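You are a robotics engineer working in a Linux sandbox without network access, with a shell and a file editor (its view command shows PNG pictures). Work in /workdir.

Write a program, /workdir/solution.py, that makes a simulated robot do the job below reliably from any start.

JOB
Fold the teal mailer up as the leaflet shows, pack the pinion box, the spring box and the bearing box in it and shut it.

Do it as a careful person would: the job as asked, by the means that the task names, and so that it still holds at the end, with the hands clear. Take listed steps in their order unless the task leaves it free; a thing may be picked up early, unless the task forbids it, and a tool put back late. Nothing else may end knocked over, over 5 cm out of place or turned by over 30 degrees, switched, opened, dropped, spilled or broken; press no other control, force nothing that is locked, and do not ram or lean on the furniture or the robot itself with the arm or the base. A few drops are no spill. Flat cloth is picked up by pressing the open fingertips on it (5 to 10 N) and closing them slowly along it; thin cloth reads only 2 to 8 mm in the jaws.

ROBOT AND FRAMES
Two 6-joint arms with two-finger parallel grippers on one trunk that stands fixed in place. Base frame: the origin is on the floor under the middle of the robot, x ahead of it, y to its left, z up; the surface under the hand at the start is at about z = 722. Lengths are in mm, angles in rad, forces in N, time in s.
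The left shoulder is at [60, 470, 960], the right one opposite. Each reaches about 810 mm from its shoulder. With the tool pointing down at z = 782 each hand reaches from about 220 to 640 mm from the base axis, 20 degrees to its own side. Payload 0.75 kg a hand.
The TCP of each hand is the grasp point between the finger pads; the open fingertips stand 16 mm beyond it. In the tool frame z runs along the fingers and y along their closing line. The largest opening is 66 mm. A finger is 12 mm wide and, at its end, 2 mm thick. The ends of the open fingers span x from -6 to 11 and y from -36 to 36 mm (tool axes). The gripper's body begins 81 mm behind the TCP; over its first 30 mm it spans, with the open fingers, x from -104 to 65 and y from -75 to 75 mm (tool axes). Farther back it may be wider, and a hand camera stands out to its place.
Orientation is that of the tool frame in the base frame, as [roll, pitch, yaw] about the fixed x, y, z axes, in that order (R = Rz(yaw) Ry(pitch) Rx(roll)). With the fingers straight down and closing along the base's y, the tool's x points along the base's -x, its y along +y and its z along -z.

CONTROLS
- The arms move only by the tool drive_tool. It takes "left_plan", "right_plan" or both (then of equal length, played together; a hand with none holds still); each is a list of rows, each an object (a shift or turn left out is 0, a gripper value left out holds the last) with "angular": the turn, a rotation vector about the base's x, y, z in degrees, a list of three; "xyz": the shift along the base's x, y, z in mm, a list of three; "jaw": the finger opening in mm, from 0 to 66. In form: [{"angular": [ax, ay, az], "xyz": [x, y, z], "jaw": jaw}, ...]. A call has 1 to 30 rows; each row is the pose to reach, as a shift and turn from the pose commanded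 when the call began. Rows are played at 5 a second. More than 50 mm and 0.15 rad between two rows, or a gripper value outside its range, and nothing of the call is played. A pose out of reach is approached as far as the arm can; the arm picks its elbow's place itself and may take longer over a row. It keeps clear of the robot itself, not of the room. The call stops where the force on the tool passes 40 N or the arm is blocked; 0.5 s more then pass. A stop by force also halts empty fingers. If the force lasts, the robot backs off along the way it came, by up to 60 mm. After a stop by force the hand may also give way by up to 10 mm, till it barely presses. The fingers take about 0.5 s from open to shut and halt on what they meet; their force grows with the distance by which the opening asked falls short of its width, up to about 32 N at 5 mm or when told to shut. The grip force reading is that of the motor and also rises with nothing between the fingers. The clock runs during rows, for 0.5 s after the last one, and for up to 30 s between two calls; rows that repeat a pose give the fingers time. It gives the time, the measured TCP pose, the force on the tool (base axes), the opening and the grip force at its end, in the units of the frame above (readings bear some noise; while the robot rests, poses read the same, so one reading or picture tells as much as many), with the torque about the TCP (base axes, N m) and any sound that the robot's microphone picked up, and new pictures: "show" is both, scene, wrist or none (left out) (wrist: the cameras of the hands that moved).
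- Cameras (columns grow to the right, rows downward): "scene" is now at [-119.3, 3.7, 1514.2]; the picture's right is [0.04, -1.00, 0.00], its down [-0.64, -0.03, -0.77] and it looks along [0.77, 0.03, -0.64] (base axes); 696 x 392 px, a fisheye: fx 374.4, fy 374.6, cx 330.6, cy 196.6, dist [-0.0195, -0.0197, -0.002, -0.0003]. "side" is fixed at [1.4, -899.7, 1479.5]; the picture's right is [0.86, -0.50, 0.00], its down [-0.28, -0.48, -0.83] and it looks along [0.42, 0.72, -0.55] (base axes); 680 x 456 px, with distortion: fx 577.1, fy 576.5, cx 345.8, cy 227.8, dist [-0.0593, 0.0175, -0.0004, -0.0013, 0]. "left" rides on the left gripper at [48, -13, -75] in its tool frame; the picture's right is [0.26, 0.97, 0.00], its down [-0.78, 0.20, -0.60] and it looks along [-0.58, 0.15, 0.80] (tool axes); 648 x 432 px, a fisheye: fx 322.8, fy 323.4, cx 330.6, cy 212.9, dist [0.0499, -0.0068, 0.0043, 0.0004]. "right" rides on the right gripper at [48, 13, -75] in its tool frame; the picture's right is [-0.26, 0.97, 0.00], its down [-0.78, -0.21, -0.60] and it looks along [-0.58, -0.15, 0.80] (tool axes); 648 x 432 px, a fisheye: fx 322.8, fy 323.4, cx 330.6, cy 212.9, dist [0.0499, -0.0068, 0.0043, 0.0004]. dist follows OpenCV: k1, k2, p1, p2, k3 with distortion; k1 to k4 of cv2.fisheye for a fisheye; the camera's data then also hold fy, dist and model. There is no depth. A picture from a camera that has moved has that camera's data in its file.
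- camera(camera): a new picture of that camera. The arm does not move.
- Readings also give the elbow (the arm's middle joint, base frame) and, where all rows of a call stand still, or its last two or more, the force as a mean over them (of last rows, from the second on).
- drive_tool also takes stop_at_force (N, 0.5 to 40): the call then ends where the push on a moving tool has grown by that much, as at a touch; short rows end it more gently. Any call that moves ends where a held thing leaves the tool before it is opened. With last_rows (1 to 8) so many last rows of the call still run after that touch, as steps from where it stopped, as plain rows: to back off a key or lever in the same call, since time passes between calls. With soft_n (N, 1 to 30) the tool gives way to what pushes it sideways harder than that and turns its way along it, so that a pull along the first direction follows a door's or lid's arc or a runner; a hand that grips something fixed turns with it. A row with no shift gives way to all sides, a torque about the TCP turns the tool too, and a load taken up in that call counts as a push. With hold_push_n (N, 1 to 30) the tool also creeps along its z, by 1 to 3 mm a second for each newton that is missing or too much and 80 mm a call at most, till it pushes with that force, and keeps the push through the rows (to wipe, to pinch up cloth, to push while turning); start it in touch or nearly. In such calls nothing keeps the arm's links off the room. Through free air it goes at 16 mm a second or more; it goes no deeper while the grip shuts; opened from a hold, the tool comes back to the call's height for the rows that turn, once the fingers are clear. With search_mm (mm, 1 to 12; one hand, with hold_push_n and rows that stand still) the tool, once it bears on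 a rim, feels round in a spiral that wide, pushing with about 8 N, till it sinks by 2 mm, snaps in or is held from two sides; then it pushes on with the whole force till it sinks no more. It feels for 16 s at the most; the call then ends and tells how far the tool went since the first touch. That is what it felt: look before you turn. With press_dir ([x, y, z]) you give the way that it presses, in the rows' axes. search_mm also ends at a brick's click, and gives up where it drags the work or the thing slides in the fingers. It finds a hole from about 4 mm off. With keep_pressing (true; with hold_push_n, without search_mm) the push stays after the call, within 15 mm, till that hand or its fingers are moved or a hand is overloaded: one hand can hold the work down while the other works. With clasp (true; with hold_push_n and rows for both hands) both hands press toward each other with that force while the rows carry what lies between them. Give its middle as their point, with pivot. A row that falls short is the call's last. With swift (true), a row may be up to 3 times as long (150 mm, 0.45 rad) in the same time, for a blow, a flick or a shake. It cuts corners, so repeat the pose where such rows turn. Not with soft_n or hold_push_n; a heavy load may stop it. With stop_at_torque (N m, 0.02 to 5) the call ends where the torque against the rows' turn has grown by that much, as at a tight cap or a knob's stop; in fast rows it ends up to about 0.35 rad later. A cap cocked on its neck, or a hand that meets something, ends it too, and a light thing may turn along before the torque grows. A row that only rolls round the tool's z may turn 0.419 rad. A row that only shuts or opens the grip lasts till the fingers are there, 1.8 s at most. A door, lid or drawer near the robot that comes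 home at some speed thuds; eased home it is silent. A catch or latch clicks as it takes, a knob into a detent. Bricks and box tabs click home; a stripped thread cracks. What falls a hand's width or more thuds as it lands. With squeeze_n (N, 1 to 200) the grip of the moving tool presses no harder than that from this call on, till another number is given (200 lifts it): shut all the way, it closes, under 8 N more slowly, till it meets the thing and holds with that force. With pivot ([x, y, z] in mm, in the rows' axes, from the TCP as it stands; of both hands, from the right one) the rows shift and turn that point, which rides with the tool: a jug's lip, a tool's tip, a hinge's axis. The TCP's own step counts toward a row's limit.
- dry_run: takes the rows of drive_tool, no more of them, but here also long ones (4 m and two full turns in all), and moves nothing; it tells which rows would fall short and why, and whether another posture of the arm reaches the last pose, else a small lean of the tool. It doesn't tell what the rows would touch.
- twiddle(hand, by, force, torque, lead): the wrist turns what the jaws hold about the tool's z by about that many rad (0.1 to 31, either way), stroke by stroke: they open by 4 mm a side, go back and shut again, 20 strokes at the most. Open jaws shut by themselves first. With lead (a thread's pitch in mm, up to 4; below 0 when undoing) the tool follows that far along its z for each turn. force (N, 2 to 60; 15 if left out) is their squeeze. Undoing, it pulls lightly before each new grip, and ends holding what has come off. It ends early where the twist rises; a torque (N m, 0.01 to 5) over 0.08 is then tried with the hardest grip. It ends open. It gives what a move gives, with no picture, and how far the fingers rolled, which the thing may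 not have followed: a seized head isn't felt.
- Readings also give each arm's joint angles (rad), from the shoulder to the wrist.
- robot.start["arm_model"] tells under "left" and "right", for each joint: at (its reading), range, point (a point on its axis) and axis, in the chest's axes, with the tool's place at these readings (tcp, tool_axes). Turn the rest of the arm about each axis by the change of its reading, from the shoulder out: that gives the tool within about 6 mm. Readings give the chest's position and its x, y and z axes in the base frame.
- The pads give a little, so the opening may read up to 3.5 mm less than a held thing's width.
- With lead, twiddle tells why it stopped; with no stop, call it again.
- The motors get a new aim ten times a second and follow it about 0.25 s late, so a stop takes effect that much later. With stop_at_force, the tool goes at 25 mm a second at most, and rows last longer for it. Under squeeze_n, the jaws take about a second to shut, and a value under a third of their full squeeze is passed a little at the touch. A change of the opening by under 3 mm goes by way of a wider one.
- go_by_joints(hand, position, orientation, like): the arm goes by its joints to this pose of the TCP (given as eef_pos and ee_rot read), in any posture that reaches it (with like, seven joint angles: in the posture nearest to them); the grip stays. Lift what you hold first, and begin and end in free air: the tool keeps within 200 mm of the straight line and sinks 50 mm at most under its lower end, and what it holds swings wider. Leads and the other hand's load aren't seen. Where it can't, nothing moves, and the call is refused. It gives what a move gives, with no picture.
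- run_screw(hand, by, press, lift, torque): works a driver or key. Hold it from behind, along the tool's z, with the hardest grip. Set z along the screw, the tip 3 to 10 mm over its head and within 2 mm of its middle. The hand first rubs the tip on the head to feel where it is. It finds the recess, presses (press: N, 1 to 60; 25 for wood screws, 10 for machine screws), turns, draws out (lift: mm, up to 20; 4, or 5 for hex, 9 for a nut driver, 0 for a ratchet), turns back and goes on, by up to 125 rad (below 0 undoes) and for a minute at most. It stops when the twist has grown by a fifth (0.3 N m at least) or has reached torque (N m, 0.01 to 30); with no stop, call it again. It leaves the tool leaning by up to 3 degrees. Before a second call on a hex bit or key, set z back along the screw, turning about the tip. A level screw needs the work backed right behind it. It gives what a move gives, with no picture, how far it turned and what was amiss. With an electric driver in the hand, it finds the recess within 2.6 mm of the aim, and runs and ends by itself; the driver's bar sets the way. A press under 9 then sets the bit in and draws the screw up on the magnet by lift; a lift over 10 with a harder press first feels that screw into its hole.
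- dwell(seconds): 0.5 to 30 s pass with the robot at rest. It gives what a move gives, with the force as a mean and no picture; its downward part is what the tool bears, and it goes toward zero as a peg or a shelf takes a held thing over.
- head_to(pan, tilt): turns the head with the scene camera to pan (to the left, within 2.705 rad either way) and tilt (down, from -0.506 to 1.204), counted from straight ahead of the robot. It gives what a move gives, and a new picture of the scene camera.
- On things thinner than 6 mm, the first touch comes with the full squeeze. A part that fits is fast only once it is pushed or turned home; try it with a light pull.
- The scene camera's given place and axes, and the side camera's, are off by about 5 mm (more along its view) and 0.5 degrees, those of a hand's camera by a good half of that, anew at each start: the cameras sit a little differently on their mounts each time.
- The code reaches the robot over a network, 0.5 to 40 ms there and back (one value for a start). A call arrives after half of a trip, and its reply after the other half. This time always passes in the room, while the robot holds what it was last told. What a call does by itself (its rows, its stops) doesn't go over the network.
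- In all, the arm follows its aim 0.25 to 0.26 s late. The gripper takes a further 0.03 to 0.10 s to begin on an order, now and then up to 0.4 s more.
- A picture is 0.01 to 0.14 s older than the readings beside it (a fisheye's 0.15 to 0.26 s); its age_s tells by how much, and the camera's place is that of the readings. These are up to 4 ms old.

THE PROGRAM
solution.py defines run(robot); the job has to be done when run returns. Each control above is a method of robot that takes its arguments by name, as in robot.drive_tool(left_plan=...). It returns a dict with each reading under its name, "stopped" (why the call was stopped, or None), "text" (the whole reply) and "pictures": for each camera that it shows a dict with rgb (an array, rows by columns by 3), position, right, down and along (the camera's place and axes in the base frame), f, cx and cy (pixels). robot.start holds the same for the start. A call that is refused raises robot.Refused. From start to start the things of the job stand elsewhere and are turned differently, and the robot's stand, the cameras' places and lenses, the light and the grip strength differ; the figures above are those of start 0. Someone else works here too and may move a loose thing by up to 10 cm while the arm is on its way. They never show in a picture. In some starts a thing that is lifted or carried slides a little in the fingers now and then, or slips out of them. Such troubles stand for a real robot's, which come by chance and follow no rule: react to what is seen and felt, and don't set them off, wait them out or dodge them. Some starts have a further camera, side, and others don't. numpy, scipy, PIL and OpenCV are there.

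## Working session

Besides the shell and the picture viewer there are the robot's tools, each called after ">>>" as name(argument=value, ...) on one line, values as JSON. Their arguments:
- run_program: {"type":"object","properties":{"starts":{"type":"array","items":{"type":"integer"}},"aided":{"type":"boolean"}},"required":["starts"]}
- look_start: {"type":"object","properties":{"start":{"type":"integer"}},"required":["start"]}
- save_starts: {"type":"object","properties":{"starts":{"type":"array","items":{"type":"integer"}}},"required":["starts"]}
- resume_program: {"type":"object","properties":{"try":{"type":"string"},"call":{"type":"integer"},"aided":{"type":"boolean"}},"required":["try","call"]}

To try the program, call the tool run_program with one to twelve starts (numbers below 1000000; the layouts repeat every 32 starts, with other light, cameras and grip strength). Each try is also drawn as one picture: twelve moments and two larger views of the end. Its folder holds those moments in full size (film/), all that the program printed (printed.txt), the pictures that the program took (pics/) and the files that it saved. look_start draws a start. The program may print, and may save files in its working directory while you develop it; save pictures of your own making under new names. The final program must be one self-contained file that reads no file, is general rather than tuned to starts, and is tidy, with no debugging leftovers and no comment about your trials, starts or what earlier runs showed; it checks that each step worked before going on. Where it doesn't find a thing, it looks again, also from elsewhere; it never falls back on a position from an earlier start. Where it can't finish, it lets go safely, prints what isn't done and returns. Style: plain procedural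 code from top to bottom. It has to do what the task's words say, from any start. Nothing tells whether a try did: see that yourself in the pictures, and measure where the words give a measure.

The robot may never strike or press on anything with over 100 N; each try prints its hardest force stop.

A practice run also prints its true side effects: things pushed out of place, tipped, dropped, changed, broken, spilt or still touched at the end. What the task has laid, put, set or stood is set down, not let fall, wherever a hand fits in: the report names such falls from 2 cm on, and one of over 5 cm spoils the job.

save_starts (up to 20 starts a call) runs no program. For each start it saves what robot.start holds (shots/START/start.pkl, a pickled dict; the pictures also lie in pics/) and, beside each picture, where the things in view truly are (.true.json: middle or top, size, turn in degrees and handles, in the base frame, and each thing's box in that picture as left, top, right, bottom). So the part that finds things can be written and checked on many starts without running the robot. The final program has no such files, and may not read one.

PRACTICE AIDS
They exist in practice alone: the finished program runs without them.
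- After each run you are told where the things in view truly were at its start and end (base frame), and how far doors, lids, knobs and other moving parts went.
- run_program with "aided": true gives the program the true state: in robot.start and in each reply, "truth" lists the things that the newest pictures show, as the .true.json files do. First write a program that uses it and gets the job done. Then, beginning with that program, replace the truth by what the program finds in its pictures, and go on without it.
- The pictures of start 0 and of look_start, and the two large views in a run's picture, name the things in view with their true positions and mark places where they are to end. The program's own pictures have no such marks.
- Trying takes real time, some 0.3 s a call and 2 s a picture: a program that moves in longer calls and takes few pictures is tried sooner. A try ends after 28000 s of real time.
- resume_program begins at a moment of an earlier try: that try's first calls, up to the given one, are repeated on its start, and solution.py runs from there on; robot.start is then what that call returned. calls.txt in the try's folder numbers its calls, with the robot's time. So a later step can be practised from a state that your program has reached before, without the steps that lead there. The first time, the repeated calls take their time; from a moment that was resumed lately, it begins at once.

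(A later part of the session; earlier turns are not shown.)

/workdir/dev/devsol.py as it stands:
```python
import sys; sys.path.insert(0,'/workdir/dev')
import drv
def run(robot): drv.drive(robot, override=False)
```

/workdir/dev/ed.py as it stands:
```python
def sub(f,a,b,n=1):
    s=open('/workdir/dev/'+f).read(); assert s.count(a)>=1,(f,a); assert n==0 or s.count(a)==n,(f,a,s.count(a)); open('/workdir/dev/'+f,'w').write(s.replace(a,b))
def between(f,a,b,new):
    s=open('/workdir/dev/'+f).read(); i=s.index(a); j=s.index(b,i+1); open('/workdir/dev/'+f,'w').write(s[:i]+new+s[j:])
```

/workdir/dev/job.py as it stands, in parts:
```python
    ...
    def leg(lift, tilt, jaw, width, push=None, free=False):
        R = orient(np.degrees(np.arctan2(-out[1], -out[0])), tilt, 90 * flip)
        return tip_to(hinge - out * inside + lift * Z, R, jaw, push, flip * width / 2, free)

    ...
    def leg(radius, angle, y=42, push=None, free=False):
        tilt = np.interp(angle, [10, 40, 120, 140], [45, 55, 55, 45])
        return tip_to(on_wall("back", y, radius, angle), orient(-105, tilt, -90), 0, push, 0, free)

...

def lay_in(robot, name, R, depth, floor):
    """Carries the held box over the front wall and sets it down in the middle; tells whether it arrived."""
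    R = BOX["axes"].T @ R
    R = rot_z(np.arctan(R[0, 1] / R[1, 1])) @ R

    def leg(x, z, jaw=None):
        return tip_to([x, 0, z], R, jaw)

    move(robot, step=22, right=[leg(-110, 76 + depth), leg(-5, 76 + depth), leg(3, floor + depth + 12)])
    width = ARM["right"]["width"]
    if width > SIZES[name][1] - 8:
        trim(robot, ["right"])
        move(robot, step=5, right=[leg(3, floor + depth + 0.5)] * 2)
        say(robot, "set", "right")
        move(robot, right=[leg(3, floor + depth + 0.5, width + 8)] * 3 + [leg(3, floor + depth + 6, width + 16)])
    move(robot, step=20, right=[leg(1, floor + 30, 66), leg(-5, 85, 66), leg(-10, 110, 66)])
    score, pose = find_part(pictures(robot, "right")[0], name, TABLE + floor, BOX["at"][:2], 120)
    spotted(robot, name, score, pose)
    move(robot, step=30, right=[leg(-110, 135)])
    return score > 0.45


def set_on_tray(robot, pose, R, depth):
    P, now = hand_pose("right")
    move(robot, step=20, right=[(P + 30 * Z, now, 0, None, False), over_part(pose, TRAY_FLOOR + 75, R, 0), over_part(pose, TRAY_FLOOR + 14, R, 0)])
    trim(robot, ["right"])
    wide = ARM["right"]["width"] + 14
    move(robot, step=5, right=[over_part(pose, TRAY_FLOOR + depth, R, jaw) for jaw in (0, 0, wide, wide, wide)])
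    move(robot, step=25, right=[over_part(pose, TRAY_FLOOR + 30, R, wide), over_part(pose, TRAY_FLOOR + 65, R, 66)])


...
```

```bash
cd /workdir; sed -n 305,350p dev/job.py; cat dev/main.py
```

```text
        return tip_to(p + away * np.array([0, s * 0.6, 0.8]), R, 0, free=free)

    first = np.clip(BOX["angles"][ear] - 20, -55, 40)
    via = tip_to([-10, s * 165, 190], orient(-90 * s, 0, 0), 66, free=True)
    move(robot, step=40, left=[via, leg(first, 70, True), leg(first)])
    trim(robot, ["left"], 2)
    move(robot, step=12, left=[leg(a) for a in range(0, 121, 20) if a > first])
    move(robot, step=8, left=[leg(a) for a in (135, 144, 150, 150)])
    say(robot, "ear over", "left")
    take_readings(robot.dwell(seconds=12))
    move(robot, step=15, left=[leg(a) for a in (130, 105, 80, 55)] + [leg(55, 90), via])
    BOX["angles"][ear] = 88
    look(robot, "left", changed={wall: (70, 97), ear: (-45, 100)})


def flap_leg(side, y, z, tilt, jaw, finger, lean, swing=0, push=None, free=False):
    """The outer (finger 1) or inner (-1) fingertip at y, z in the side flap's cross section."""
    s = SIDES[side]
    R = rot_y(-rad(lean)) @ orient((swing - 90) * s, tilt, 90 * s)
    return tip_to([-12, s * y, z], R, jaw, push, -s * finger * jaw / 2, free)


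def curl(radius, angle):
    """y, z of a point on the inner wall, bent that far from the upright outer wall."""
    bend, a = rad(min(angle, 90)), rad(angle)
    return (83.3 - 7 * np.sin(bend) - radius * np.sin(a) + 2 * np.cos(a), 62.7 + 7 * np.cos(bend) + radius * np.cos(a) + 2 * np.sin(a))


def raise_flap(robot, side):
    """Scoops the side flap up and curls it over once, so that it stays half raised."""
    def leg(y, z, free=False):
        return flap_leg(side, y, z, 45, 66, 1, np.interp(z, [30, 90], [0, 15]), free=free)

    def arc(angle, radius=112):
        return leg(83.3 + radius * np.cos(rad(angle)), 1.5 + radius * np.sin(rad(angle)))

    move(robot, step=40, left=[leg(230, 70, True), leg(222, 8)])
    trim(robot, ["left"], 2)
    move(robot, step=7, left=[leg(216, 2), arc(0.5, 113), arc(10), arc(20)])
    say(robot, "scooped", "left")
    move(robot, step=15, left=[arc(a) for a in (35, 50, 65, 80)] + [leg(*curl(43, 0))])
    move(robot, step=12, left=[leg(*curl(43, a)) for a in (25, 50, 75, 100)])
    say(robot, "curled", "left")
    move(robot, step=20, left=[leg(*curl(43, a)) for a in (70, 35, 0)] + [arc(70), arc(52), leg(185, 110), leg(185, 160)])
    park(robot, "left")
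    BOX["angles"].update({side + " top": 22, side + " inner": 22})
from job import *

# ---------------------------------------------------------------- the steps
VIEWPOINTS = {"left": ((0, 60, -90, 0, 0), (60, 0, 0, 0, 0), (30, 60, -90, 42, 90), (30, 30, 90, 0, 0),
                       (-20, 0, 0, 15, 90), (60, 60, -100, 42, -90), (40, 0, 180, 0, 0)),
              "right": ((0, -30, 75, 10, 0), (30, -60, 85, 42, 90), (60, -60, 10, 0, 0), (30, -140, 90, 18, 180),
                        (30, -60, 90, 42, -90), (0, -120, 0, 10, -90))}


def find_blank(robot):
    for pan, tilt in ((0.1, 0.95), (0.5, 0.85), (-0.4, 0.85), (0.1, 0.6)):
        robot.head_to(pan=pan, tilt=tilt)
        scene = pictures(robot, "scene")[0]
        set_frame((400, 120), 0)
        if search_mailer(scene, np.arange(-180, 180, 6)) > 0.55:
            fit([scene], {"place": [10, 10, 5], "scene": CALIBRATION["scene"]})
            return scene
    raise Trouble("the blank is not to be seen")


def look_round(robot, hand):
    """Pictures of the blank from one hand in several postures."""
    views = []
    for dx, dy, *way in VIEWPOINTS[hand]:
        R = orient(*way)
        spot = np.clip(BOX["at"], [340, 100 if hand == "left" else 0, 0], [365, 200 if hand == "left" else 120, 999]) + [dx, dy, 0]
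        P = spot - R @ ([48, 0, -75] + 250 * np.array([-0.6, 0, 0.8]))
        try:
            move(robot, step=45, **{hand: [(P + max(0, 300 - P[0]) * X, R, 66, None, True)]})
        except Trouble:
            continue
        views += pictures(robot, hand)
    ARM[hand]["mount"][:3] = find_fingers(views)
    park(robot, hand)
    return views


def survey(robot):
    """Finds the blank, measures the errors of arms and cameras on its outline, and notes where the tray is."""
    park(robot, "left", "right")
    for _ in range(3):
        scene = find_blank(robot)
        views = look_round(robot, "left") + look_round(robot, "right")
        if np.mean(np.abs(pictures(robot, "scene")[0]["votes"] - scene["votes"])[scene["votes"] > 0] > 1) < 0.06:
            break
    share = fit(views + [scene], CALIBRATION, (25, 15, 8, 5, 3, 2, 2)).sum(1)
    calibrated(robot, views + [scene], share)
    places = np.array([seek_part(robot, name)[:2] for name in SIZES])
    slope, level = np.polyfit(places[:, 0], places[:, 1], 1)
    ends = places[:, 0].mean() + np.array([-230, -135, 125, 220])
    ROOM["tray"] = ends, slope * ends + level + 50 * np.hypot(1, slope) - [95, 0, 0, 95]
    ROOM["far"] = max(596, max((BOX["axes"] @ [*corner, 0])[0] for name in PANELS for corner in OUTLINES[name]) + BOX["at"][0])


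def calibrated(*a): pass


def insist(robot, complaint, done, step, *arguments, tries=3, changed={}):
    """Repeats a step till the pictures show that it has worked."""
    for _ in range(tries):
        if done():
            return
        try:
            step(robot, *arguments)
        except Trouble as trouble:
            print("Trying again:", trouble)
            back_off(robot)
            look(robot, "left", changed=changed)
    if not done():
        raise Trouble(complaint)


def bend(robot, name, least, step, *arguments, tries=4):
    insist(robot, "the %s panel springs back" % name, lambda: BOX["angles"][name] >= least, step, *arguments,
           tries=tries, changed={name: (-45, 105)})


def lay_out(robot):
    insist(robot, "the blank does not follow", lambda: lies_at((330, 85), 20), drag_by_ear, (330, 85), 20)


def back_wall(robot):
    bend(robot, "left inner", 6, clamp_lift, "left inner", 30 * X, 59.5, -1, 32)
    bend(robot, "back", 80, fold_back_wall)


def move_up(robot):
    insist(robot, "the mailer does not follow", lambda: lies_at((393, 85), 1, 17), drag_by_tuck, (389, 85), 1)


def front_wall(robot):
    bend(robot, "front", 7, clamp_lift, "front", 30 * Y, 61, 1, 35)
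    bend(robot, "front", 78, fold_front_wall)
    unhold(robot)


def hold_for(robot, side):
    """The right hand holds the mailer down across from the side that the left one works on."""
    if side == "left":
        hold_base(robot, 0, np.clip(125 - BOX["at"][1], -70, -45), 82, 90)
    else:
        hold_wall(robot, "left", "right")


def ears(robot, side):
    hold_for(robot, side)
    bend(robot, side + " inner", 6, clamp_lift, side + " inner", -22 * X, 59.5, SIDES[side], 31)
    for wall in ("back", "front"):
        bend(robot, "%s %s ear" % (side, wall), 72, fold_ear, side, wall)


def latch(robot, side):
    if BOX["angles"][side + " top"] + BOX["angles"][side + " inner"] > 85:
        raise Trouble("the side flap is curled too far to be rolled")
    hold_for(robot, side)
    bend(robot, side + " outer", 25, raise_flap, side)
    if side == "left":
        square_walls(robot)
    roll_flap(robot, side)


def side_wall(robot, side):
    insist(robot, "the side wall does not latch", lambda: side + " inner" in LATCHED, latch, side, changed={side + " outer": (0, 95)})
    unhold(robot)
    park(robot, "right")


def turn(robot, side, goal, yaw, middle):
    insist(robot, "the mailer does not turn", lambda: lies_at(goal, yaw, 20, 8), turn_round, side, goal, yaw, middle)


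def stow(robot, name):
    """Stacks a box in the mailer; one that can only be taken awkwardly is first fetched to a freed place on the tray."""
    rank, R, depth, pose = pick(robot, name)
    if rank and "free" in ROOM:
        set_on_tray(robot, ROOM["free"], rot_z(rad((ROOM["free"][2] - pose[2] + 90) % 180 - 90)) @ R, depth)
        park(robot, "right")
        return
    try:
        arrived = lay_in(robot, name, R, depth, 3 + HEIGHT * len(PACKED))
    except Trouble:
        set_on_tray(robot, pose, R, depth)
        raise
    park(robot, "right")
    if arrived or in_mailer(seek_part(robot, name)):
        PACKED.add(name)
    if not rank:
        ROOM["free"] = pose
    look(robot, "left")


def pack(robot, name):
    insist(robot, "the %s does not arrive in the mailer" % name, lambda: name in PACKED, stow, name, tries=5)


def wing(robot, side):
    other = "left" if side == "right" else "right"
    hold_wall(robot, other, other, -10, 81, 60, 24) if side == "left" else hold_wall(robot, other, other)
    bend(robot, side + " wing", 87, fold_wing, side)
    if side == "right":
        unhold(robot)
        park(robot, "left")


def close(robot):
    if BOX["angles"]["lid"] < 20:
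        bend(robot, "tuck", 30, bend_tuck)
    insist(robot, "the lid does not stay shut", lambda: BOX["angles"]["lid"] > 81 and BOX["angles"]["tuck"] > 65, shut_lid,
           changed={"lid": (0, 93), "tuck": (16, 95)})
    unhold(robot)
    park(robot, "right")


STEPS = (("finding the blank and the boxes", survey), ("laying the blank out", lay_out), ("the back wall", back_wall),
         ("moving the mailer up", move_up), ("the front wall", front_wall),
         ("the left ears", ears, "left"), ("the left wall", side_wall, "left"),
         ("turning the mailer round", turn, "left", (384, 115), 177, (368, 147)),
         ("the right ears", ears, "right"), ("the right wall", side_wall, "right"),
         ("turning it toward the tray", turn, "right", (362, 85), 90, (375, 100)),
         *(("packing the " + name, pack, name) for name in SIZES),
         ("turning it back", turn, "left", (387, 100), 0, (375, 95)),
         ("the right wing", wing, "right"), ("the left wing", wing, "left"), ("shutting the lid", close))


def let_go(robot):
    for step in (back_off, unhold, back_off):
        try:
            step(robot)
        except (Trouble, robot.Refused) as trouble:
            print("While letting go:", trouble)


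def carry_out(robot, what, step, *arguments):
    """Does a step; after trouble, lets go, looks anew and tries once more. Tells whether it is done."""
    for again in (False, True):
        try:
            if again and step is not survey:
                look(robot, "left", "right")
            step(robot, *arguments)
            return True
        except (Trouble, robot.Refused) as trouble:
            print("Trouble with %s: %s" % (what, trouble))
            let_go(robot)
    return False


def run(robot):
    begin(robot)
    for index, entry in enumerate(STEPS):
        if not carry_out(robot, *entry):
            print("Not done:", "; ".join(what for what, *_ in STEPS[index:]))
            return
    print("The mailer is folded, packed and shut.")
```

```bash
cd /workdir; cat dev/core.py dev/model.py dev/drv.py dev/build.py
```

```text
import numpy as np
from scipy.spatial.transform import Rotation

# ---------------------------------------------------------------- arm model
HANDS = ("left", "right")
SHOULDER = {"left": np.array([60.0, 470, 960]), "right": np.array([60.0, -470, 960])}
SIGNS = {"left": np.array([-1.0, 1, 1, -1, 1, -1]), "right": np.ones(6)}
LOW = np.array([-3.05, -1.81, 0.04, -3.05, -1.83, -3.05])
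HIGH = np.array([3.05, 1.22, 3.10, 3.05, 2.19, 3.05])
FLANGE = np.array([[0.0, 0, 1], [0, 1, 0], [-1, 0, 0]])
DOWN = np.diag([-1.0, 1, -1])
LAG = np.array([4.5, 12.5, 7.0, 2.5, 2.5, 6.0]) * 1e-3      # rad that friction holds a joint back
GIVE = np.array([5.0, 4.3, 4.0, 15.0, 5.0, 50.0]) * 1e-6    # rad per N mm
rad = np.radians
ARM = {}
HEARD = []


def rot_x(a):
    c, s = np.cos(a), np.sin(a)
    return np.array([[1, 0, 0], [0, c, -s], [0, s, c]])


def rot_y(a):
    c, s = np.cos(a), np.sin(a)
    return np.array([[c, 0, s], [0, 1, 0], [-s, 0, c]])


def rot_z(a):
    c, s = np.cos(a), np.sin(a)
    return np.array([[c, -s, 0], [s, c, 0], [0, 0, 1]])


def rotvec(R):
    return Rotation.from_matrix(R).as_rotvec()


def rotmat(w):
    return Rotation.from_rotvec(w).as_matrix()


def orient(heading, tilt, spin=0):
    """Tool axes: fingers tilted from the vertical toward a heading, then spun about themselves (degrees)."""
    return rot_z(rad(heading)) @ rot_y(-rad(tilt)) @ DOWN @ rot_z(rad(spin))


def chain(hand, q):
    """TCP, tool axes, joint axes and points on these axes."""
    q = q * SIGNS[hand]
    R1 = rot_z(q[0])
    R2 = R1 @ rot_y(q[1])
    elbow = SHOULDER[hand] + R2 @ [60, 0, 300]
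    R3 = R2 @ rot_y(q[2] - np.pi / 2)
    wrist = elbow + 300 * R3[:, 0]
    R4 = R3 @ rot_x(q[3])
    R5 = R4 @ rot_y(q[4])
    axes = np.array([R1[:, 2], R1[:, 1], R1[:, 1], R3[:, 0], R4[:, 1], R5[:, 0]]) * SIGNS[hand][:, None]
    points = np.array([SHOULDER[hand], SHOULDER[hand], elbow, wrist, wrist, wrist])
    return wrist + 199.7 * R5[:, 0], R5 @ rot_x(q[5]) @ FLANGE, axes, points


def solve(hand, P, R, like=None):
    """Joint angles for a pose (the wrist posture nearest to like), or None beyond the arm's length."""
    w = P - 199.7 * R[:, 2] - SHOULDER[hand]
    flat, dist, upper = np.hypot(w[0], w[1]), np.linalg.norm(w), np.hypot(60, 300)
    if dist > upper + 299.5:
        return None
    lean = np.arctan2(flat, w[2]) - np.arccos((upper ** 2 + dist ** 2 - 300 ** 2) / (2 * upper * dist))
    bend = np.pi - np.arccos((upper ** 2 + 300 ** 2 - dist ** 2) / (600 * upper))
    q1, q2, q3 = np.arctan2(w[1], w[0]), lean - np.arctan2(60, 300), bend + np.arctan2(60, 300)
    M = (rot_z(q1) @ rot_y(q2 + q3 - np.pi / 2)).T @ R @ FLANGE.T
    q4, q5, q6 = np.arctan2(M[1, 0], -M[2, 0]), np.arccos(np.clip(M[0, 0], -1, 1)), np.arctan2(M[0, 1], M[0, 2])
    both = [np.array([q1, q2, q3, q4, q5, q6]) * SIGNS[hand],
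            np.array([q1, q2, q3, q4 - np.copysign(np.pi, q4), -q5, q6 - np.copysign(np.pi, q6)]) * SIGNS[hand]]
    if like is None:
        return both[0] if abs(q4) < 2.6 else both[1]
    return min(both, key=lambda q: np.abs(q - like).sum())


def sag(hand, q):
    """How far each joint hangs off its command under the arm's weight."""
    P, R, axes, points = chain(hand, q)
    load = lambda at: np.cross(at - points, [0, 0, -1e-6]).__mul__(axes).sum(1)
    return (load(points[2]) * [0, 49, 0, 0, 0, 0] + load(points[3]) * [0, -17, 45, 0, 0, 0]
            + load(P) * [0, 35, -4, 51, 17, 0] + (load(P - 100 * R[:, 0]) - load(P)) * [0, 0, 0, -22, -18, 39])


# ---------------------------------------------------------------- moving
class Trouble(Exception):
    """The job cannot go on as planned."""


def read_pose(reply, hand):
    return np.array(reply[hand + "_eef_pos"]), Rotation.from_euler("xyz", reply[hand + "_ee_rot"]).as_matrix()


def take_readings(reply):
    HEARD.extend(line for line in reply["text"].split("\n") if line.startswith("heard"))
    for hand, arm in ARM.items():
        joints = np.delete(np.array(reply[hand + "_joint angles"]), 2)
        arm["pose"] = read_pose(reply, hand)
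        fine = solve(hand, *arm["pose"], like=joints)
        arm["read"] = fine if fine is not None and np.abs(fine - joints).max() < 0.02 else joints
        arm["force"] = np.array(reply.get(hand + "_mean force", reply[hand + "_ft_force"]))
        arm["width"] = reply[hand + "_gripper_width"]


def begin(robot):
    for hand in HANDS:
        ARM[hand] = dict(offset=np.zeros(6), mount=np.zeros(6), sense=np.zeros(6), bias=np.zeros(6),
                         lag=LAG.copy(), push=np.zeros(3), jaw=66.0)
    take_readings(robot.start)
    for hand, arm in ARM.items():
        arm["goal"] = arm["read"].copy()
        arm["command"] = (chain(hand, arm["read"] - sag(hand, arm["read"]))[0], DOWN)


def hand_pose(hand, key="read"):
    """Where the hand truly is (or, with key "goal", where it was last sent)."""
    return chain(hand, ARM[hand][key] + ARM[hand]["offset"])[:2]


def joints_for(hand, P, R, like=None):
    q = solve(hand, P, R, like)
    if q is None or (q - ARM[hand]["offset"] < LOW + 0.03).any() or (q - ARM[hand]["offset"] > HIGH - 0.03).any():
        raise Trouble("the %s hand cannot reach %s" % (hand, np.round(P)))
    return q - ARM[hand]["offset"]


def stations(hand, way, step):
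    """Cuts a way of (TCP, axes, jaw, push, free) into rows of (joints, jaw, push); free legs go by the joints."""
    arm = ARM[hand]
    q, jaw, push, rows = arm["goal"], arm["jaw"], arm["push"], []
    for P1, R1, jaw1, push1, free in way:
        P0, R0 = chain(hand, q + arm["offset"])[:2]
        q0, jaw0, push0 = q, jaw, push
        P1, R1 = P0 if P1 is None else P1, R0 if R1 is None else R1
        jaw, push = jaw if jaw1 is None else jaw1, np.zeros(3) if push1 is None else np.array(push1, float)
        turn = rotvec(R1 @ R0.T)
        count = max(np.linalg.norm(P1 - P0) / step, np.linalg.norm(turn) / min(0.11, step / 100), 1)
        if free:
            q1 = joints_for(hand, P1, R1)
            count = max(count, np.abs(q1 - q0).max() / 0.12)
        count = int(np.ceil(count - 1e-6))
        for t in np.arange(1, count + 1) / count:
            q = q0 + (q1 - q0) * t if free else joints_for(hand, P0 + (P1 - P0) * t, rotmat(turn * t) @ R0, q)
            rows.append((q, jaw0 + (jaw - jaw0) * t, push0 + (push - push0) * t))
    return rows


def aims(hand, rows):
    """Commanded poses that make the soft arm pass through these rows, no step larger than is allowed."""
    arm = ARM[hand]
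    last, sense, pose, out = arm["goal"], arm["sense"], arm["command"], []
    for q, jaw, push in rows:
        sense = np.clip(sense + (q - last) / 0.002, -1, 1)
        P, R, axes, points = chain(hand, q)
        torque = np.cross(axes, P + 16 * R[:, 2] - points) @ push
        P, R = chain(hand, q - sag(hand, q) + arm["lag"] * sense + GIVE * torque)[:2]
        P, R = P + arm["bias"][:3], rotmat(arm["bias"][3:]) @ R
        turn = rotvec(R @ pose[1].T)
        count = int(max(np.linalg.norm(P - pose[0]) / 48, np.linalg.norm(turn) / 0.145, np.abs(q - last).max() / 0.2)) + 1
        for t in np.arange(1, count + 1) / count:
            out.append(dict(command=(pose[0] + (P - pose[0]) * t, rotmat(turn * t) @ pose[1]),
                            goal=last + (q - last) * t, sense=sense, jaw=jaw, push=push))
        last, pose = q, (P, R)
    return out


def play(robot, rows, **options):
    """Plays rows of both hands together. A stopped call makes the measured pose the new starting point."""
    for hand, arm in ARM.items():
        if arm.pop("slack", False) and hand not in rows:
            rows = {**rows, hand: [(arm["goal"], arm["jaw"], arm["push"])]}
    plans = {hand: aims(hand, r) for hand, r in rows.items()}
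    total = max(len(p) for p in plans.values())
    for first in range(0, total, 30):
        last, call, ends = min(first + 30, total), {}, {}
        for hand, plan in plans.items():
            P0, R0 = ARM[hand]["command"]
            part = [plan[min(i, len(plan) - 1)] for i in range(first, last)]
            call[hand + "_plan"] = [dict(xyz=(a["command"][0] - P0).tolist(), jaw=float(np.clip(a["jaw"], 0, 66)),
                                         angular=np.degrees(rotvec(a["command"][1] @ R0.T)).tolist()) for a in part]
            ends[hand] = part[-1]
        reply = robot.drive_tool(**call, **options)
        for hand, end in ends.items():
            ARM[hand].update(end)
        take_readings(reply)
        if reply["stopped"] or "out of reach" in reply["text"]:
            for hand, arm in ARM.items():
                held = chain(hand, arm["read"] - sag(hand, arm["read"]))[:2]
                if hand in plans:
                    arm.update(command=held, goal=arm["read"], sense=np.zeros(6), push=np.zeros(3), bias=np.zeros(6))
                elif reply["stopped"]:
                    arm.update(command=held, bias=np.zeros(6), slack=True)
            if "left the tool" in str(reply["stopped"]):
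                done = first + int(reply["stopped"].split("row ")[1].split()[0])
                rest = {hand: [(a["goal"], a["jaw"], a["push"]) for a in plan[min(done, len(plan) - 1):]]
                        for hand, plan in plans.items()}
                return play(robot, rest, **options)
            raise Trouble(reply["stopped"] or [l for l in reply["text"].split("\n") if "out of reach" in l][0])
    return reply


def move(robot, step=20, left=None, right=None, **options):
    ways = {hand: way for hand, way in zip(HANDS, (left, right)) if way}
    return play(robot, {hand: stations(hand, way, step) for hand, way in ways.items()}, **options)


def trim(robot, hands, tolerance=1.2):
    """In free air: corrects what is left between the goal and the readings.
    A big joint's miss is laid partly to its friction and partly to a bias of the command."""
    for share, slack in ((0.9, 1), (0.5, 1), (0.5, 1.2), (0.5, 1.4), (0.5, 1.6), (0.5, 1.8)):
        rows = {}
        for hand in hands:
            arm = ARM[hand]
            (P0, R0), (P1, R1, axes, points) = arm["pose"], chain(hand, arm["goal"])
            miss = np.r_[P1 - P0, rotvec(R1 @ R0.T)]
            if np.linalg.norm(miss * [1, 1, 1, 30, 30, 30]) > tolerance * slack:
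                joints, sense = (arm["goal"] - arm["read"])[:3], arm["sense"][:3]
                off = np.abs(joints) > 0.0013
                sliding = off & (np.abs(sense) > 0.9)
                arm["lag"][:3] = np.clip(arm["lag"][:3] + (1 - share) * joints * sense * sliding, 0.6 * LAG[:3], 1.4 * LAG[:3])
                miss -= (joints * (1 - share * sliding)) @ np.c_[np.cross(axes, P1 - points), axes][:3]
                limit = np.array([30, 30, 30, 0.1, 0.1, 0.1])
                arm["bias"] = np.clip(arm["bias"] + miss, -limit, limit)
                arm["sense"] = np.r_[np.where(off, np.sign(joints), sense), arm["sense"][3:]]
                rows[hand] = [(arm["goal"], arm["jaw"], arm["push"])]
        if not rows:
            break
        play(robot, rows)
from core import *

# ---------------------------------------------------------------- the mailer
# Its frame: x toward the lid, y to the left of that, the origin on the table under the middle of the base.
X, Y, Z = np.eye(3)
HINGES = {"front": ("base", -X, 51.5), "back": ("base", X, 51.5), "lid": ("back", X, 112.5), "tuck": ("lid", X, 212)}
SIDES = {"left": 1, "right": -1}
for side, out in (("left", Y), ("right", -Y)):
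    HINGES.update({side + " front ear": ("front", out, 79.5), side + " back ear": ("back", out, 79.5),
                   side + " wing": ("lid", out, 72.5), side + " outer": ("base", out, 83.3),
                   side + " top": (side + " outer", out, 144.5), side + " inner": (side + " top", out, 151.5)})


def panel_frame(name, angles):
    """Turn and shift that take a panel from the flat blank to its folded place."""
    if name == "base":
        return np.eye(3), np.zeros(3)
    parent, out, distance = HINGES[name]
    R0, t0 = panel_frame(parent, angles)
    R, at = rotmat(np.cross(out, Z) * rad(angles.get(name, 0))), out * distance + 1.5 * Z
    return R0 @ R, t0 + R0 @ (at - R @ at)


def axes_from(along, closing):
    return np.column_stack([np.cross(closing, along), closing, along])
"""dev driver: runs main.STEPS with logging, marks, truth comparison"""
import pickle, os, time, traceback
import core, see, find, job, main
from main import *
np.set_printoptions(suppress=True,precision=1,linewidth=200)
G={'n':0,'true':{},'gauge':np.zeros(3),'pics':{}}; OPT={'override':False}
NAMES={'front wall':'front','back wall':'back','lid':'lid','tuck flap':'tuck'}
for sd in SIDES: NAMES.update({sd+' front ear':sd+' front ear',sd+' back ear':sd+' back ear',sd+' lid wing':sd+' wing',sd+' outer wall':sd+' outer',sd+' wall top':sd+' top',sd+' inner wall':sd+' inner'})
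def short(n): return ''.join(w[0] for w in n.split()).upper() if ' ' in n else n
def absorb(r):
    fresh={}
    for t in r.get('truth',[]) or []:
        k=t['name'].replace('teal mailer ','')
        if 'now' in t and k in NAMES: fresh[NAMES[k]]=t['now']
        elif t['name']=='teal mailer': fresh['pose']=np.array([*t['centre'][:2],t['yaw']+90.]); fresh['tilt']=t['tilt']
        elif t['name'] in SIZES: fresh[t['name']]=(t['centre'],t['yaw'],t['tilt'])
    G['true'].update(fresh); G['fresh']=fresh; G.setdefault('stamp',{}).update({k:G['n'] for k in fresh})
class Spy:
    def __init__(s,robot): s.rb=robot; s.start=robot.start; s.last=robot.start; s.Refused=robot.Refused
    def __getattr__(s,k):
        def f(**kw):
            r=getattr(s.rb,k)(**kw); G['n']+=1; s.last=r; absorb(r); G['clock']=r.get('clock',G.get('clock'))
            for c,p in (r.get('pictures') or {}).items(): p['call']=G['n']
            open('texts.txt','a').write('#### %d %s\n%s\n'%(G['n'],k,r['text'].split('truth')[0][:2500]))
            for l in r['text'].split('\n'):
                if k not in('camera','head_to') and l and not l.startswith(('left_','right_','clock','chest','head pan','truth','left joints','right joints','stops so')): print('   NOTE',G['n'],l[:170])
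            return r
        return f
def pose_error():
    e=np.r_[BOX['at'][:2],BOX['yaw']]-G['true']['pose']-G['gauge']; e[2]=(e[2]+180)%360-180; return e
def moved():
    T=G['true']; L=G.setdefault('said',{}); out=[]
    for k in HINGES:
        if k in T and abs(T[k]-L.get(k,0))>=3: out.append('%s=%.0f'%(short(k),T[k])); L[k]=T[k]
    return ' '.join(out)
def say(r,t,h='right'):
    e=''
    if 'pose' in G.get('fresh',{}):
        e=-pose_error(); e[:2]=BOX['axes'][:2,:2].T@e[:2]; e='box(%.0f,%.0f,%.0f)'%tuple(e)+(' tilt%d'%G['true']['tilt'] if G['true']['tilt']>1 else '')
    print('  ',G['n'],t,np.round(tip_now(h)).astype(int),'F',np.round(BOX['axes'].T@ARM[h]['force']).astype(int),'j%.0f'%ARM[h]['width'],moved(),e,flush=True)
def slim(views): return [{k:(np.zeros(6) if k=='wobble' else v) for k,v in w.items() if k not in('colour','hidden','votes')} for w in views]
def seen(r,views,before,changed,share):
    T={k:v for k,v in G['true'].items() if G['stamp'][k]>=G['n']-len(views)}
    if 'pose' in G['true'] and 'side' in r.start['pictures'] and any(k not in T for k in [*changed,'pose']):
        r.camera(camera='side'); T.update(G['fresh'])
    A=BOX['angles']; o='  %d look %s (%.0f,%.0f,%.0f) s%.2f'%(G['n'],''.join(v['name'][0] for v in views),*BOX['at'][:2],BOX['yaw'],share)
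    pickle.dump(dict(views=slim(views),before=before,changed=changed,true=dict(T),old=dict(G['true']),gauge=G['gauge'],arm=ARM,head=HEAD,latched=LATCHED,hold=BOX.get('hold'),after=(BOX['at'],BOX['yaw'],A)),open('look%03d.pkl'%G['n'],'wb'))
    if 'pose' not in T: print(o,' '.join('%s=%.0f'%(short(k),A[k]) for k in A if k in changed or abs(A[k]-before[2][k])>5),flush=True); return
    e=pose_error(); bad={k:A[k]-T[k] for k in HINGES if k in T and k not in LATCHED and abs(A[k]-T[k])>5}
    print(o,'err',e,' '.join('%s=%.0f/%.0f'%(short(k),A[k],T.get(k,np.nan)) for k in A if k in changed or k in bad),'|',moved(),flush=True)
    if OPT['override']:
        if np.linalg.norm(e[:2])>6 or abs(e[2])>3: print('   OVERRIDE pose'); set_frame(BOX['at'][:2]-e[:2],BOX['yaw']-e[2])
        for k in HINGES:
            if k in T and k not in LATCHED and (k in bad or k in changed): A[k]=T[k]
def spotted(r,name,score,pose):
    T=G['true'].get(name); print('  %d spotted %s %.2f'%(G['n'],name,score),pose,T)
def calibrated(r,views,share):
    pickle.dump(dict(views=slim(views),true=dict(G['true']),start={k:v for k,v in r.start.items() if k!='pictures'}),open('calib.pkl','wb'))
    if 'pose' in G['true']: G['gauge']=np.zeros(3); G['gauge']=pose_error()
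    print('  calibrated',len(views),share,BOX['at'],'%.1f'%BOX['yaw'],'gauge',G['gauge'])
    for h in HANDS: print('   ',h,np.degrees(ARM[h]['offset']),ARM[h]['mount']*[1,1,1,57,57,57])
_trim=core.trim
def trim(r,hands,*a,**k):
    m0=[hand_pose(h,'goal')[0]-hand_pose(h)[0] for h in hands]; _trim(r,hands,*a,**k)
    for h,m in zip(hands,m0):
        if np.linalg.norm(m)>8 or np.linalg.norm(hand_pose(h,'goal')[0]-hand_pose(h)[0])>2.5: print('   trim',h,m,'->',hand_pose(h,'goal')[0]-hand_pose(h)[0])
for m in (find,job,main):
    for k in ('say','seen','spotted','calibrated','trim'): setattr(m,k,globals()[k])
STATE=dict(ARM=ARM,BOX=BOX,HEAD=HEAD,ROOM=ROOM,LATCHED=LATCHED,PACKED=PACKED,G=G)
def mark(name): pickle.dump(STATE,open('%s.pkl'%name,'wb')); print('MARK',name,'call',G['n'],'t=%.0f'%(G.get('clock') or 0),flush=True)
def restore(path):
    for k,v in pickle.load(open('/workdir/runs/%s.pkl'%path,'rb')).items(): STATE[k].clear(); STATE[k].update(v)
    for h in HANDS: ARM[h].setdefault('lag',LAG.copy())
def drive(robot,first=0,last=99,resume=None,override=False):
    import sys; out=sys.stdout; sys.stdout=open('log.txt','w')
    r=Spy(robot); OPT['override']=override; t0=time.time()
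    if resume: restore(resume)
    else: begin(r); absorb(robot.start)
    for i,(what,step,*args) in list(enumerate(main.STEPS))[first:last+1]:
        print('==',i,what,flush=True)
        try: ok=main.carry_out(r,what,step,*args)
        except Exception as e:
            print('TROUBLE',repr(e),'at',' < '.join('%s:%d'%(f.name,f.lineno) for f in traceback.extract_tb(e.__traceback__)[::-1][:6])); ok=False
        if not ok: print('TROUBLE gave up'); r.camera(camera='scene'); print(moved()); break
        mark('m%d'%i)
    sys.stdout.close(); sys.stdout=out; L=open('log.txt').read().split('\n')
    print('\n'.join([l[:110] for l in L if l.startswith(('Trying','TROUBLE','Trouble','While'))][-4:]+[l for l in L if l.startswith('MARK')][-1:]))
    print('real %.0f s, cpu %.0f s'%(time.time()-t0,time.process_time())); return r
def from_look(robot,run,mark_name,n,after=True):
    """state at a look of an earlier run (resume_program at that call)"""
    restore('%s/%s'%(run,mark_name)); L=pickle.load(open('/workdir/runs/%s/look%03d.pkl'%(run,n),'rb'))
    for h in HANDS: ARM[h].clear(); ARM[h].update({'lag':LAG.copy(),**L['arm'][h]})
    set_frame(L['after'][0],L['after'][1]); BOX['angles'].update(L['after'][2]); LATCHED.update(L['latched']); G['n']=n; G['true'].update(L['old']); G['said']=dict(G['true'])
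    if 'hold' in L and L['hold']: BOX['hold']=L['hold']
    return Spy(robot)
"""joins the dev modules into one file, without the logging hooks"""
import re, sys
HEAD='''"""Folds the teal mailer, packs the three boxes in it and shuts it.

The arms and cameras are first calibrated on the flat blank. A hinged model of the mailer is then fitted to the
pictures after every fold, and a fold is repeated till it has held. One hand holds the mailer down while the other
overfolds each panel, so that it springs back to the square.
"""
import itertools

import cv2
import numpy as np
from scipy.spatial.transform import Rotation
'''
body=[]
for name in ('core','model','see','find','job','main'):
    s=open('/workdir/dev/%s.py'%name).read()
    s=re.sub(r'(?m)^(from \w+ import \*|import cv2|import itertools|import numpy as np|from scipy.*)\n','',s)
    s=re.sub(r'(?m)^def (say|seen|spotted|calibrated)\(\*a\): pass\n','',s)
    s=re.sub(r'(?m)^ +(say|seen|spotted|calibrated)\(.*\)\n','',s)
    body.append(s.strip('\n'))
s=HEAD+'\n'+'\n\n\n'.join(body)+'\n'
s=s.replace('    share = fit(views + [scene], CALIBRATION, (25, 15, 8, 5, 3, 2, 2)).sum(1)','    fit(views + [scene], CALIBRATION, (25, 15, 8, 5, 3, 2, 2))')
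s=re.sub(r'\n{4,}','\n\n\n',s)
compile(s,'solution.py','exec')
open(sys.argv[1] if len(sys.argv)>1 else '/workdir/solution.py','w').write(s); print(s.count('\n'),'lines')
```

```bash
cd /workdir; python3 - <<'E'
import sys; sys.path.insert(0,'dev')
from ed import *
s=open('dev/job.py').read()
a=s.index('def lay_in'); b=s.index('def set_on_tray')
t=s[a:b].replace('leg(3, ','leg(6, ').replace('leg(1, floor','leg(4, floor')
open('dev/job.py','w').write(s[:a]+t+s[b:]); print(t)
E
python3 dev/build.py /workdir/old/built_086.py; cp dev/devsol.py solution.py; timeout 500 python3 dev/sim.py "[16,26,28,30]" 0 99 | tail -20
```

```text
def lay_in(robot, name, R, depth, floor):
    """Carries the held box over the front wall and sets it down in the middle; tells whether it arrived."""
    R = BOX["axes"].T @ R
    R = rot_z(np.arctan(R[0, 1] / R[1, 1])) @ R

    def leg(x, z, jaw=None):
        return tip_to([x, 0, z], R, jaw)

    move(robot, step=22, right=[leg(-110, 76 + depth), leg(-5, 76 + depth), leg(6, floor + depth + 12)])
    width = ARM["right"]["width"]
    if width > SIZES[name][1] - 8:
        trim(robot, ["right"])
        move(robot, step=5, right=[leg(6, floor + depth + 0.5)] * 2)
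        say(robot, "set", "right")
        move(robot, right=[leg(6, floor + depth + 0.5, width + 8)] * 3 + [leg(6, floor + depth + 6, width + 16)])
    move(robot, step=20, right=[leg(4, floor + 30, 66), leg(-5, 85, 66), leg(-10, 110, 66)])
    score, pose = find_part(pictures(robot, "right")[0], name, TABLE + floor, BOX["at"][:2], 120)
    spotted(robot, name, score, pose)
    move(robot, step=30, right=[leg(-110, 135)])
    return score > 0.45



1462 lines
16 [7, 5] 2 lift_by_ear.l.deck=12 
  6 raise_flap.l.shirt=-17 
  14 turn_round.l.deck=14
26 [7, 5] 2 lift_by_ear.l.deck=12 
  9 raise_flap.l.shirt=-25 
  14 turn_round.l.deck=14
28 [7, 5] 2 lift_by_ear.l.deck=13 
  6 raise_flap.l.shirt=-23 
  9 raise_flap.l.shirt=-23 
  14 turn_round.l.deck=14
30 [7, 5] 2 lift_by_ear.l.deck=12 
  14 turn_round.l.deck=14
```

>>> run_program(starts=[16,18,25,26,28,30,0,7,9,27,20,3], aided=true)

```text
start 16: the program ran to its end; ended at 1043 s after 580 calls; force stops 0; side effects: none; picture: runs/086_start16/film.png
truly, at the start (base frame, mm): teal mailer middle [292.0, 112.0, 723.0], turned -92.0 degrees; pinion box middle [548.0, -104.0, 734.0], turned 98.0 degrees; teal mailer inside top [296.0, 112.0, 725.0], turned -92.0 degrees; spring box middle [469.0, -115.0, 734.0], turned 98.0 degrees; bearing box middle [391.0, -126.0, 734.0], turned 98.0 degrees; order tray middle [469.0, -115.0, 728.0], turned 98.0 degrees; teal mailer right inner wall middle [286.0, -69.0, 723.0], turned to -0.0 degrees (shut 90.0, open 0.0); teal mailer left back ear middle [375.0, 212.0, 723.0], turned to 0.0 degrees (shut 90.0, open 0.0); teal mailer right wall top middle [287.0, -36.0, 723.0], turned to -0.0 degrees (shut 90.0, open 0.0); teal mailer right back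 ear middle [369.0, 7.0, 723.0], turned to 0.0 degrees (shut 90.0, open 0.0); teal mailer left outer wall middle [295.0, 226.0, 723.0], turned to -0.0 degrees (shut 90.0, open 0.0); teal mailer left lid wing middle [457.0, 201.0, 723.0], turned to 0.0 degrees (shut 90.0, open 0.0); teal mailer back wall middle [374.0, 110.0, 723.0], turned to -0.0 degrees (shut 90.0, open 0.0); teal mailer left wall top middle [296.0, 260.0, 723.0], turned to -0.0 degrees (shut 90.0, open 0.0); teal mailer right lid wing middle [451.0, 13.0, 723.0], turned to 0.0 degrees (shut 90.0, open 0.0); green club t-shirt middle [317.0, -343.0, 748.0], its own corners (two of the hem, then the upper outer ends) [[424.0, -395.0, 724.0], [329.0, -300.0, 724.0], [326.0, -331.0, 728.0], [361.0, -432.0, 723.0]], the middle of its top edge [251.0, -328.0, 726.0], 22% lying open
truly, at the end (base frame, mm): teal mailer middle [392.0, 96.0, 723.0], turned -90.0 degrees; pinion box middle [395.0, 99.0, 733.0], turned 0.0 degrees; spring box middle [399.0, 96.0, 749.0], turned 1.0 degrees; bearing box middle [398.0, 98.0, 765.0], turned 1.0 degrees; teal mailer left wall top middle [392.0, 176.0, 784.0], turned to 93.3 degrees (shut 90.0, open 0.0); green club t-shirt middle [317.0, -343.0, 748.0], its own corners (two of the hem, then the upper outer ends) [[424.0, -395.0, 724.0], [329.0, -300.0, 724.0], [326.0, -331.0, 728.0], [361.0, -432.0, 723.0]], the middle of its top edge [251.0, -328.0, 726.0], 22% lying open; teal mailer left outer wall middle [392.0, 179.0, 754.0], turned to 89.6 degrees (shut 90.0, open 0.0); teal mailer left lid wing middle [393.0, 167.0, 760.0], turned to 93.2 degrees (shut 90.0, open 0.0); teal mailer left inner wall middle [392.0, 172.0, 754.0], turned to 86.0 degrees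 (shut 90.0, open 0.0); teal mailer lid middle [392.0, 96.0, 782.0], turned to 91.1 degrees (shut 90.0, open 0.0); teal mailer tuck flap middle [343.0, 96.0, 753.0], turned to 88.4 degrees (shut 90.0, open 0.0); teal mailer front wall middle [339.0, 96.0, 754.0], turned to 88.3 degrees (shut 90.0, open 0.0); teal mailer back wall middle [443.0, 96.0, 754.0], turned to 91.3 degrees (shut 90.0, open 0.0); order tray middle [469.0, -115.0, 728.0], turned 98.0 degrees; orange club t-shirt middle [314.0, 511.0, 746.0], its own corners (two of the hem, then the upper outer ends) [[206.0, 565.0, 724.0], [301.0, 470.0, 724.0], [304.0, 500.0, 727.0], [269.0, 602.0, 723.0]], the middle of its top edge [379.0, 498.0, 726.0], 22% lying open; teal mailer right wall top middle [392.0, 16.0, 784.0], turned to 94.5 degrees (shut 90.0, open 0.0)
truly, parts that move: teal mailer right inner wall turns from 90 (shut) to 0 (open) degrees: -0 at the start, -0 to 110.4 on the way, 84.8 at the end; teal mailer left back ear turns from 90 (shut) to 0 (open) degrees: 0 at the start, -62.9 to 149.8 on the way, 89.4 at the end; teal mailer right wall top turns from 90 (shut) to 0 (open) degrees: -0 at the start, -0.5 to 98.4 on the way, 94.5 at the end; teal mailer right back ear turns from 90 (shut) to 0 (open) degrees: 0 at the start, -68.6 to 146.2 on the way, 90 at the end; teal mailer left outer wall turns from 90 (shut) to 0 (open) degrees: -0 at the start, -0.2 to 90.7 on the way, 89.6 at the end; teal mailer left lid wing turns from 90 (shut) to 0 (open) degrees: 0 at the start, 0 to 164.9 on the way, 93.2 at the end; teal mailer back wall turns from 90 (shut) to 0 (open) degrees: -0 at the start, -0.2 to 158.2 on the way, 91.3 at the end; teal mailer left wall top turns from 90 (shut)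 to 0 (open) degrees: -0 at the start, -0.1 to 98.9 on the way, 93.3 at the end
MARK m17 call 580 t=1043
real 2202 s, cpu 49 s

start 18: the program ran to its end; ended at 1001 s after 550 calls; force stops 0; side effects: none; picture: runs/086_start18/film.png
truly, at the start (base frame, mm): teal mailer middle [306.0, 141.0, 723.0], turned -98.0 degrees; pinion box middle [403.0, -162.0, 734.0], turned -89.0 degrees; teal mailer inside top [310.0, 140.0, 725.0], turned -98.0 degrees; spring box middle [483.0, -162.0, 734.0], turned -89.0 degrees; bearing box middle [561.0, -161.0, 734.0], turned -89.0 degrees; teal mailer back wall middle [387.0, 129.0, 723.0], turned to -0.0 degrees (shut 90.0, open 0.0); teal mailer left back ear middle [399.0, 231.0, 723.0], turned to 0.0 degrees (shut 90.0, open 0.0); teal mailer lid middle [466.0, 118.0, 723.0], turned to -0.0 degrees (shut 90.0, open 0.0); teal mailer left lid wing middle [479.0, 212.0, 723.0], turned to 0.0 degrees (shut 90.0, open 0.0); teal mailer right back ear middle [371.0, 28.0, 723.0], turned to 0.0 degrees (shut 90.0, open 0.0); teal mailer left outer wall middle [321.0, 253.0, 723.0], turned to -0.0 degrees (shut 90.0, open 0.0); teal mailer right lid wing middle [454.0, 25.0, 723.0], turned to 0.0 degrees (shut 90.0, open 0.0); teal mailer left wall top middle [326.0, 287.0, 723.0], turned to -0.0 degrees (shut 90.0, open 0.0); order tray middle [483.0, -162.0, 728.0], turned -89.0 degrees; teal mailer tuck flap middle [542.0, 108.0, 723.0], turned to -0.0 degrees (shut 90.0, open 0.0); teal mailer right outer wall middle [290.0, 28.0, 723.0], turned to -0.0 degrees (shut 90.0, open 0.0)
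truly, at the end (base frame, mm): teal mailer middle [387.0, 101.0, 723.0], turned -90.0 degrees; pinion box middle [394.0, 103.0, 733.0], turned -179.0 degrees; teal mailer inside top [391.0, 101.0, 725.0], turned -90.0 degrees; spring box middle [393.0, 103.0, 749.0], turned -179.0 degrees; bearing box middle [393.0, 102.0, 765.0], turned -179.0 degrees; teal mailer left wall top middle [387.0, 181.0, 784.0], turned to 92.8 degrees (shut 90.0, open 0.0); teal mailer left outer wall middle [387.0, 185.0, 754.0], turned to 89.6 degrees (shut 90.0, open 0.0); teal mailer left lid wing middle [388.0, 171.0, 760.0], turned to 94.4 degrees (shut 90.0, open 0.0); teal mailer left inner wall middle [387.0, 178.0, 755.0], turned to 86.5 degrees (shut 90.0, open 0.0); green club t-shirt middle [367.0, -394.0, 748.0], its own corners (two of the hem, then the upper outer ends) [[473.0, -445.0, 724.0], [379.0, -350.0, 724.0], [376.0, -381.0, 728.0], [411.0, -483.0, 723.0]], the middle of its top edge [301.0, -378.0, 726.0], 22% lying open; teal mailer lid middle [387.0, 101.0, 782.0], turned to 91.0 degrees (shut 90.0, open 0.0); orange club t-shirt middle [365.0, 459.0, 745.0], its own corners (two of the hem, then the upper outer ends) [[256.0, 515.0, 724.0], [350.0, 420.0, 724.0], [355.0, 449.0, 726.0], [319.0, 552.0, 723.0]], the middle of its top edge [430.0, 447.0, 726.0], 23% lying open; teal mailer tuck flap middle [338.0, 101.0, 754.0], turned to 88.5 degrees (shut 90.0, open 0.0); teal mailer front wall middle [335.0, 101.0, 754.0], turned to 88.7 degrees (shut 90.0, open 0.0); order tray middle [493.0, -158.0, 728.0], turned -89.0 degrees; teal mailer back wall middle [438.0, 101.0, 754.0], turned to 91.3 degrees (shut 90.0, open 0.0)
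truly, parts that move: teal mailer back wall turns from 90 (shut) to 0 (open) degrees: -0 at the start, -0.1 to 157.5 on the way, 91.3 at the end; teal mailer left back ear turns from 90 (shut) to 0 (open) degrees: 0 at the start, -61.4 to 143 on the way, 89.4 at the end; teal mailer lid turns from 90 (shut) to 0 (open) degrees: -0 at the start, -22 to 91.4 on the way, 91 at the end; teal mailer left lid wing turns from 90 (shut) to 0 (open) degrees: 0 at the start, 0 to 167.4 on the way, 94.4 at the end; teal mailer right back ear turns from 90 (shut) to 0 (open) degrees: 0 at the start, -66.3 to 149.7 on the way, 89.5 at the end; teal mailer left outer wall turns from 90 (shut) to 0 (open) degrees: -0 at the start, -0.2 to 90.5 on the way, 89.6 at the end; teal mailer right lid wing turns from 90 (shut) to 0 (open) degrees: 0 at the start, -23.2 to 160.8 on the way, 93.3 at the end; teal mailer left wall top turns from 90 (shut) to 0 (open) degrees: -0 at the start, -0.1 to 95 on the way, 92.8 at the end
MARK m17 call 550 t=1001
real 2210 s, cpu 47 s

start 25: the program ran to its end; ended at 1002 s after 556 calls; force stops 0; side effects: none; picture: runs/086_start25/film.png
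truly, at the start (base frame, mm): teal mailer middle [399.0, 196.0, 723.0], turned -96.0 degrees; pinion box middle [271.0, -113.0, 734.0], turned -87.0 degrees; teal mailer inside top [403.0, 196.0, 725.0], turned -96.0 degrees; spring box middle [351.0, -110.0, 734.0], turned -87.0 degrees; bearing box middle [429.0, -106.0, 734.0], turned -87.0 degrees; order tray middle [351.0, -110.0, 728.0], turned -87.0 degrees; teal mailer right inner wall middle [380.0, 16.0, 723.0], turned to -0.0 degrees (shut 90.0, open 0.0); teal mailer right wall top middle [384.0, 49.0, 723.0], turned to -0.0 degrees (shut 90.0, open 0.0); teal mailer right front ear middle [308.0, 103.0, 723.0], turned to -0.0 degrees (shut 90.0, open 0.0); teal mailer left outer wall middle [411.0, 310.0, 723.0], turned to -0.0 degrees (shut 90.0, open 0.0); teal mailer right outer wall middle [387.0, 83.0, 723.0], turned to -0.0 degrees (shut 90.0, open 0.0); teal mailer left wall top middle [414.0, 343.0, 723.0], turned to -0.0 degrees (shut 90.0, open 0.0); teal mailer left front ear middle [330.0, 307.0, 723.0], turned to -0.0 degrees (shut 90.0, open 0.0); teal mailer left back ear middle [490.0, 290.0, 723.0], turned to 0.0 degrees (shut 90.0, open 0.0); teal mailer front wall middle [318.0, 205.0, 723.0], turned to 0.0 degrees (shut 90.0, open 0.0); teal mailer left inner wall middle [418.0, 376.0, 723.0], turned to -0.0 degrees (shut 90.0, open 0.0)
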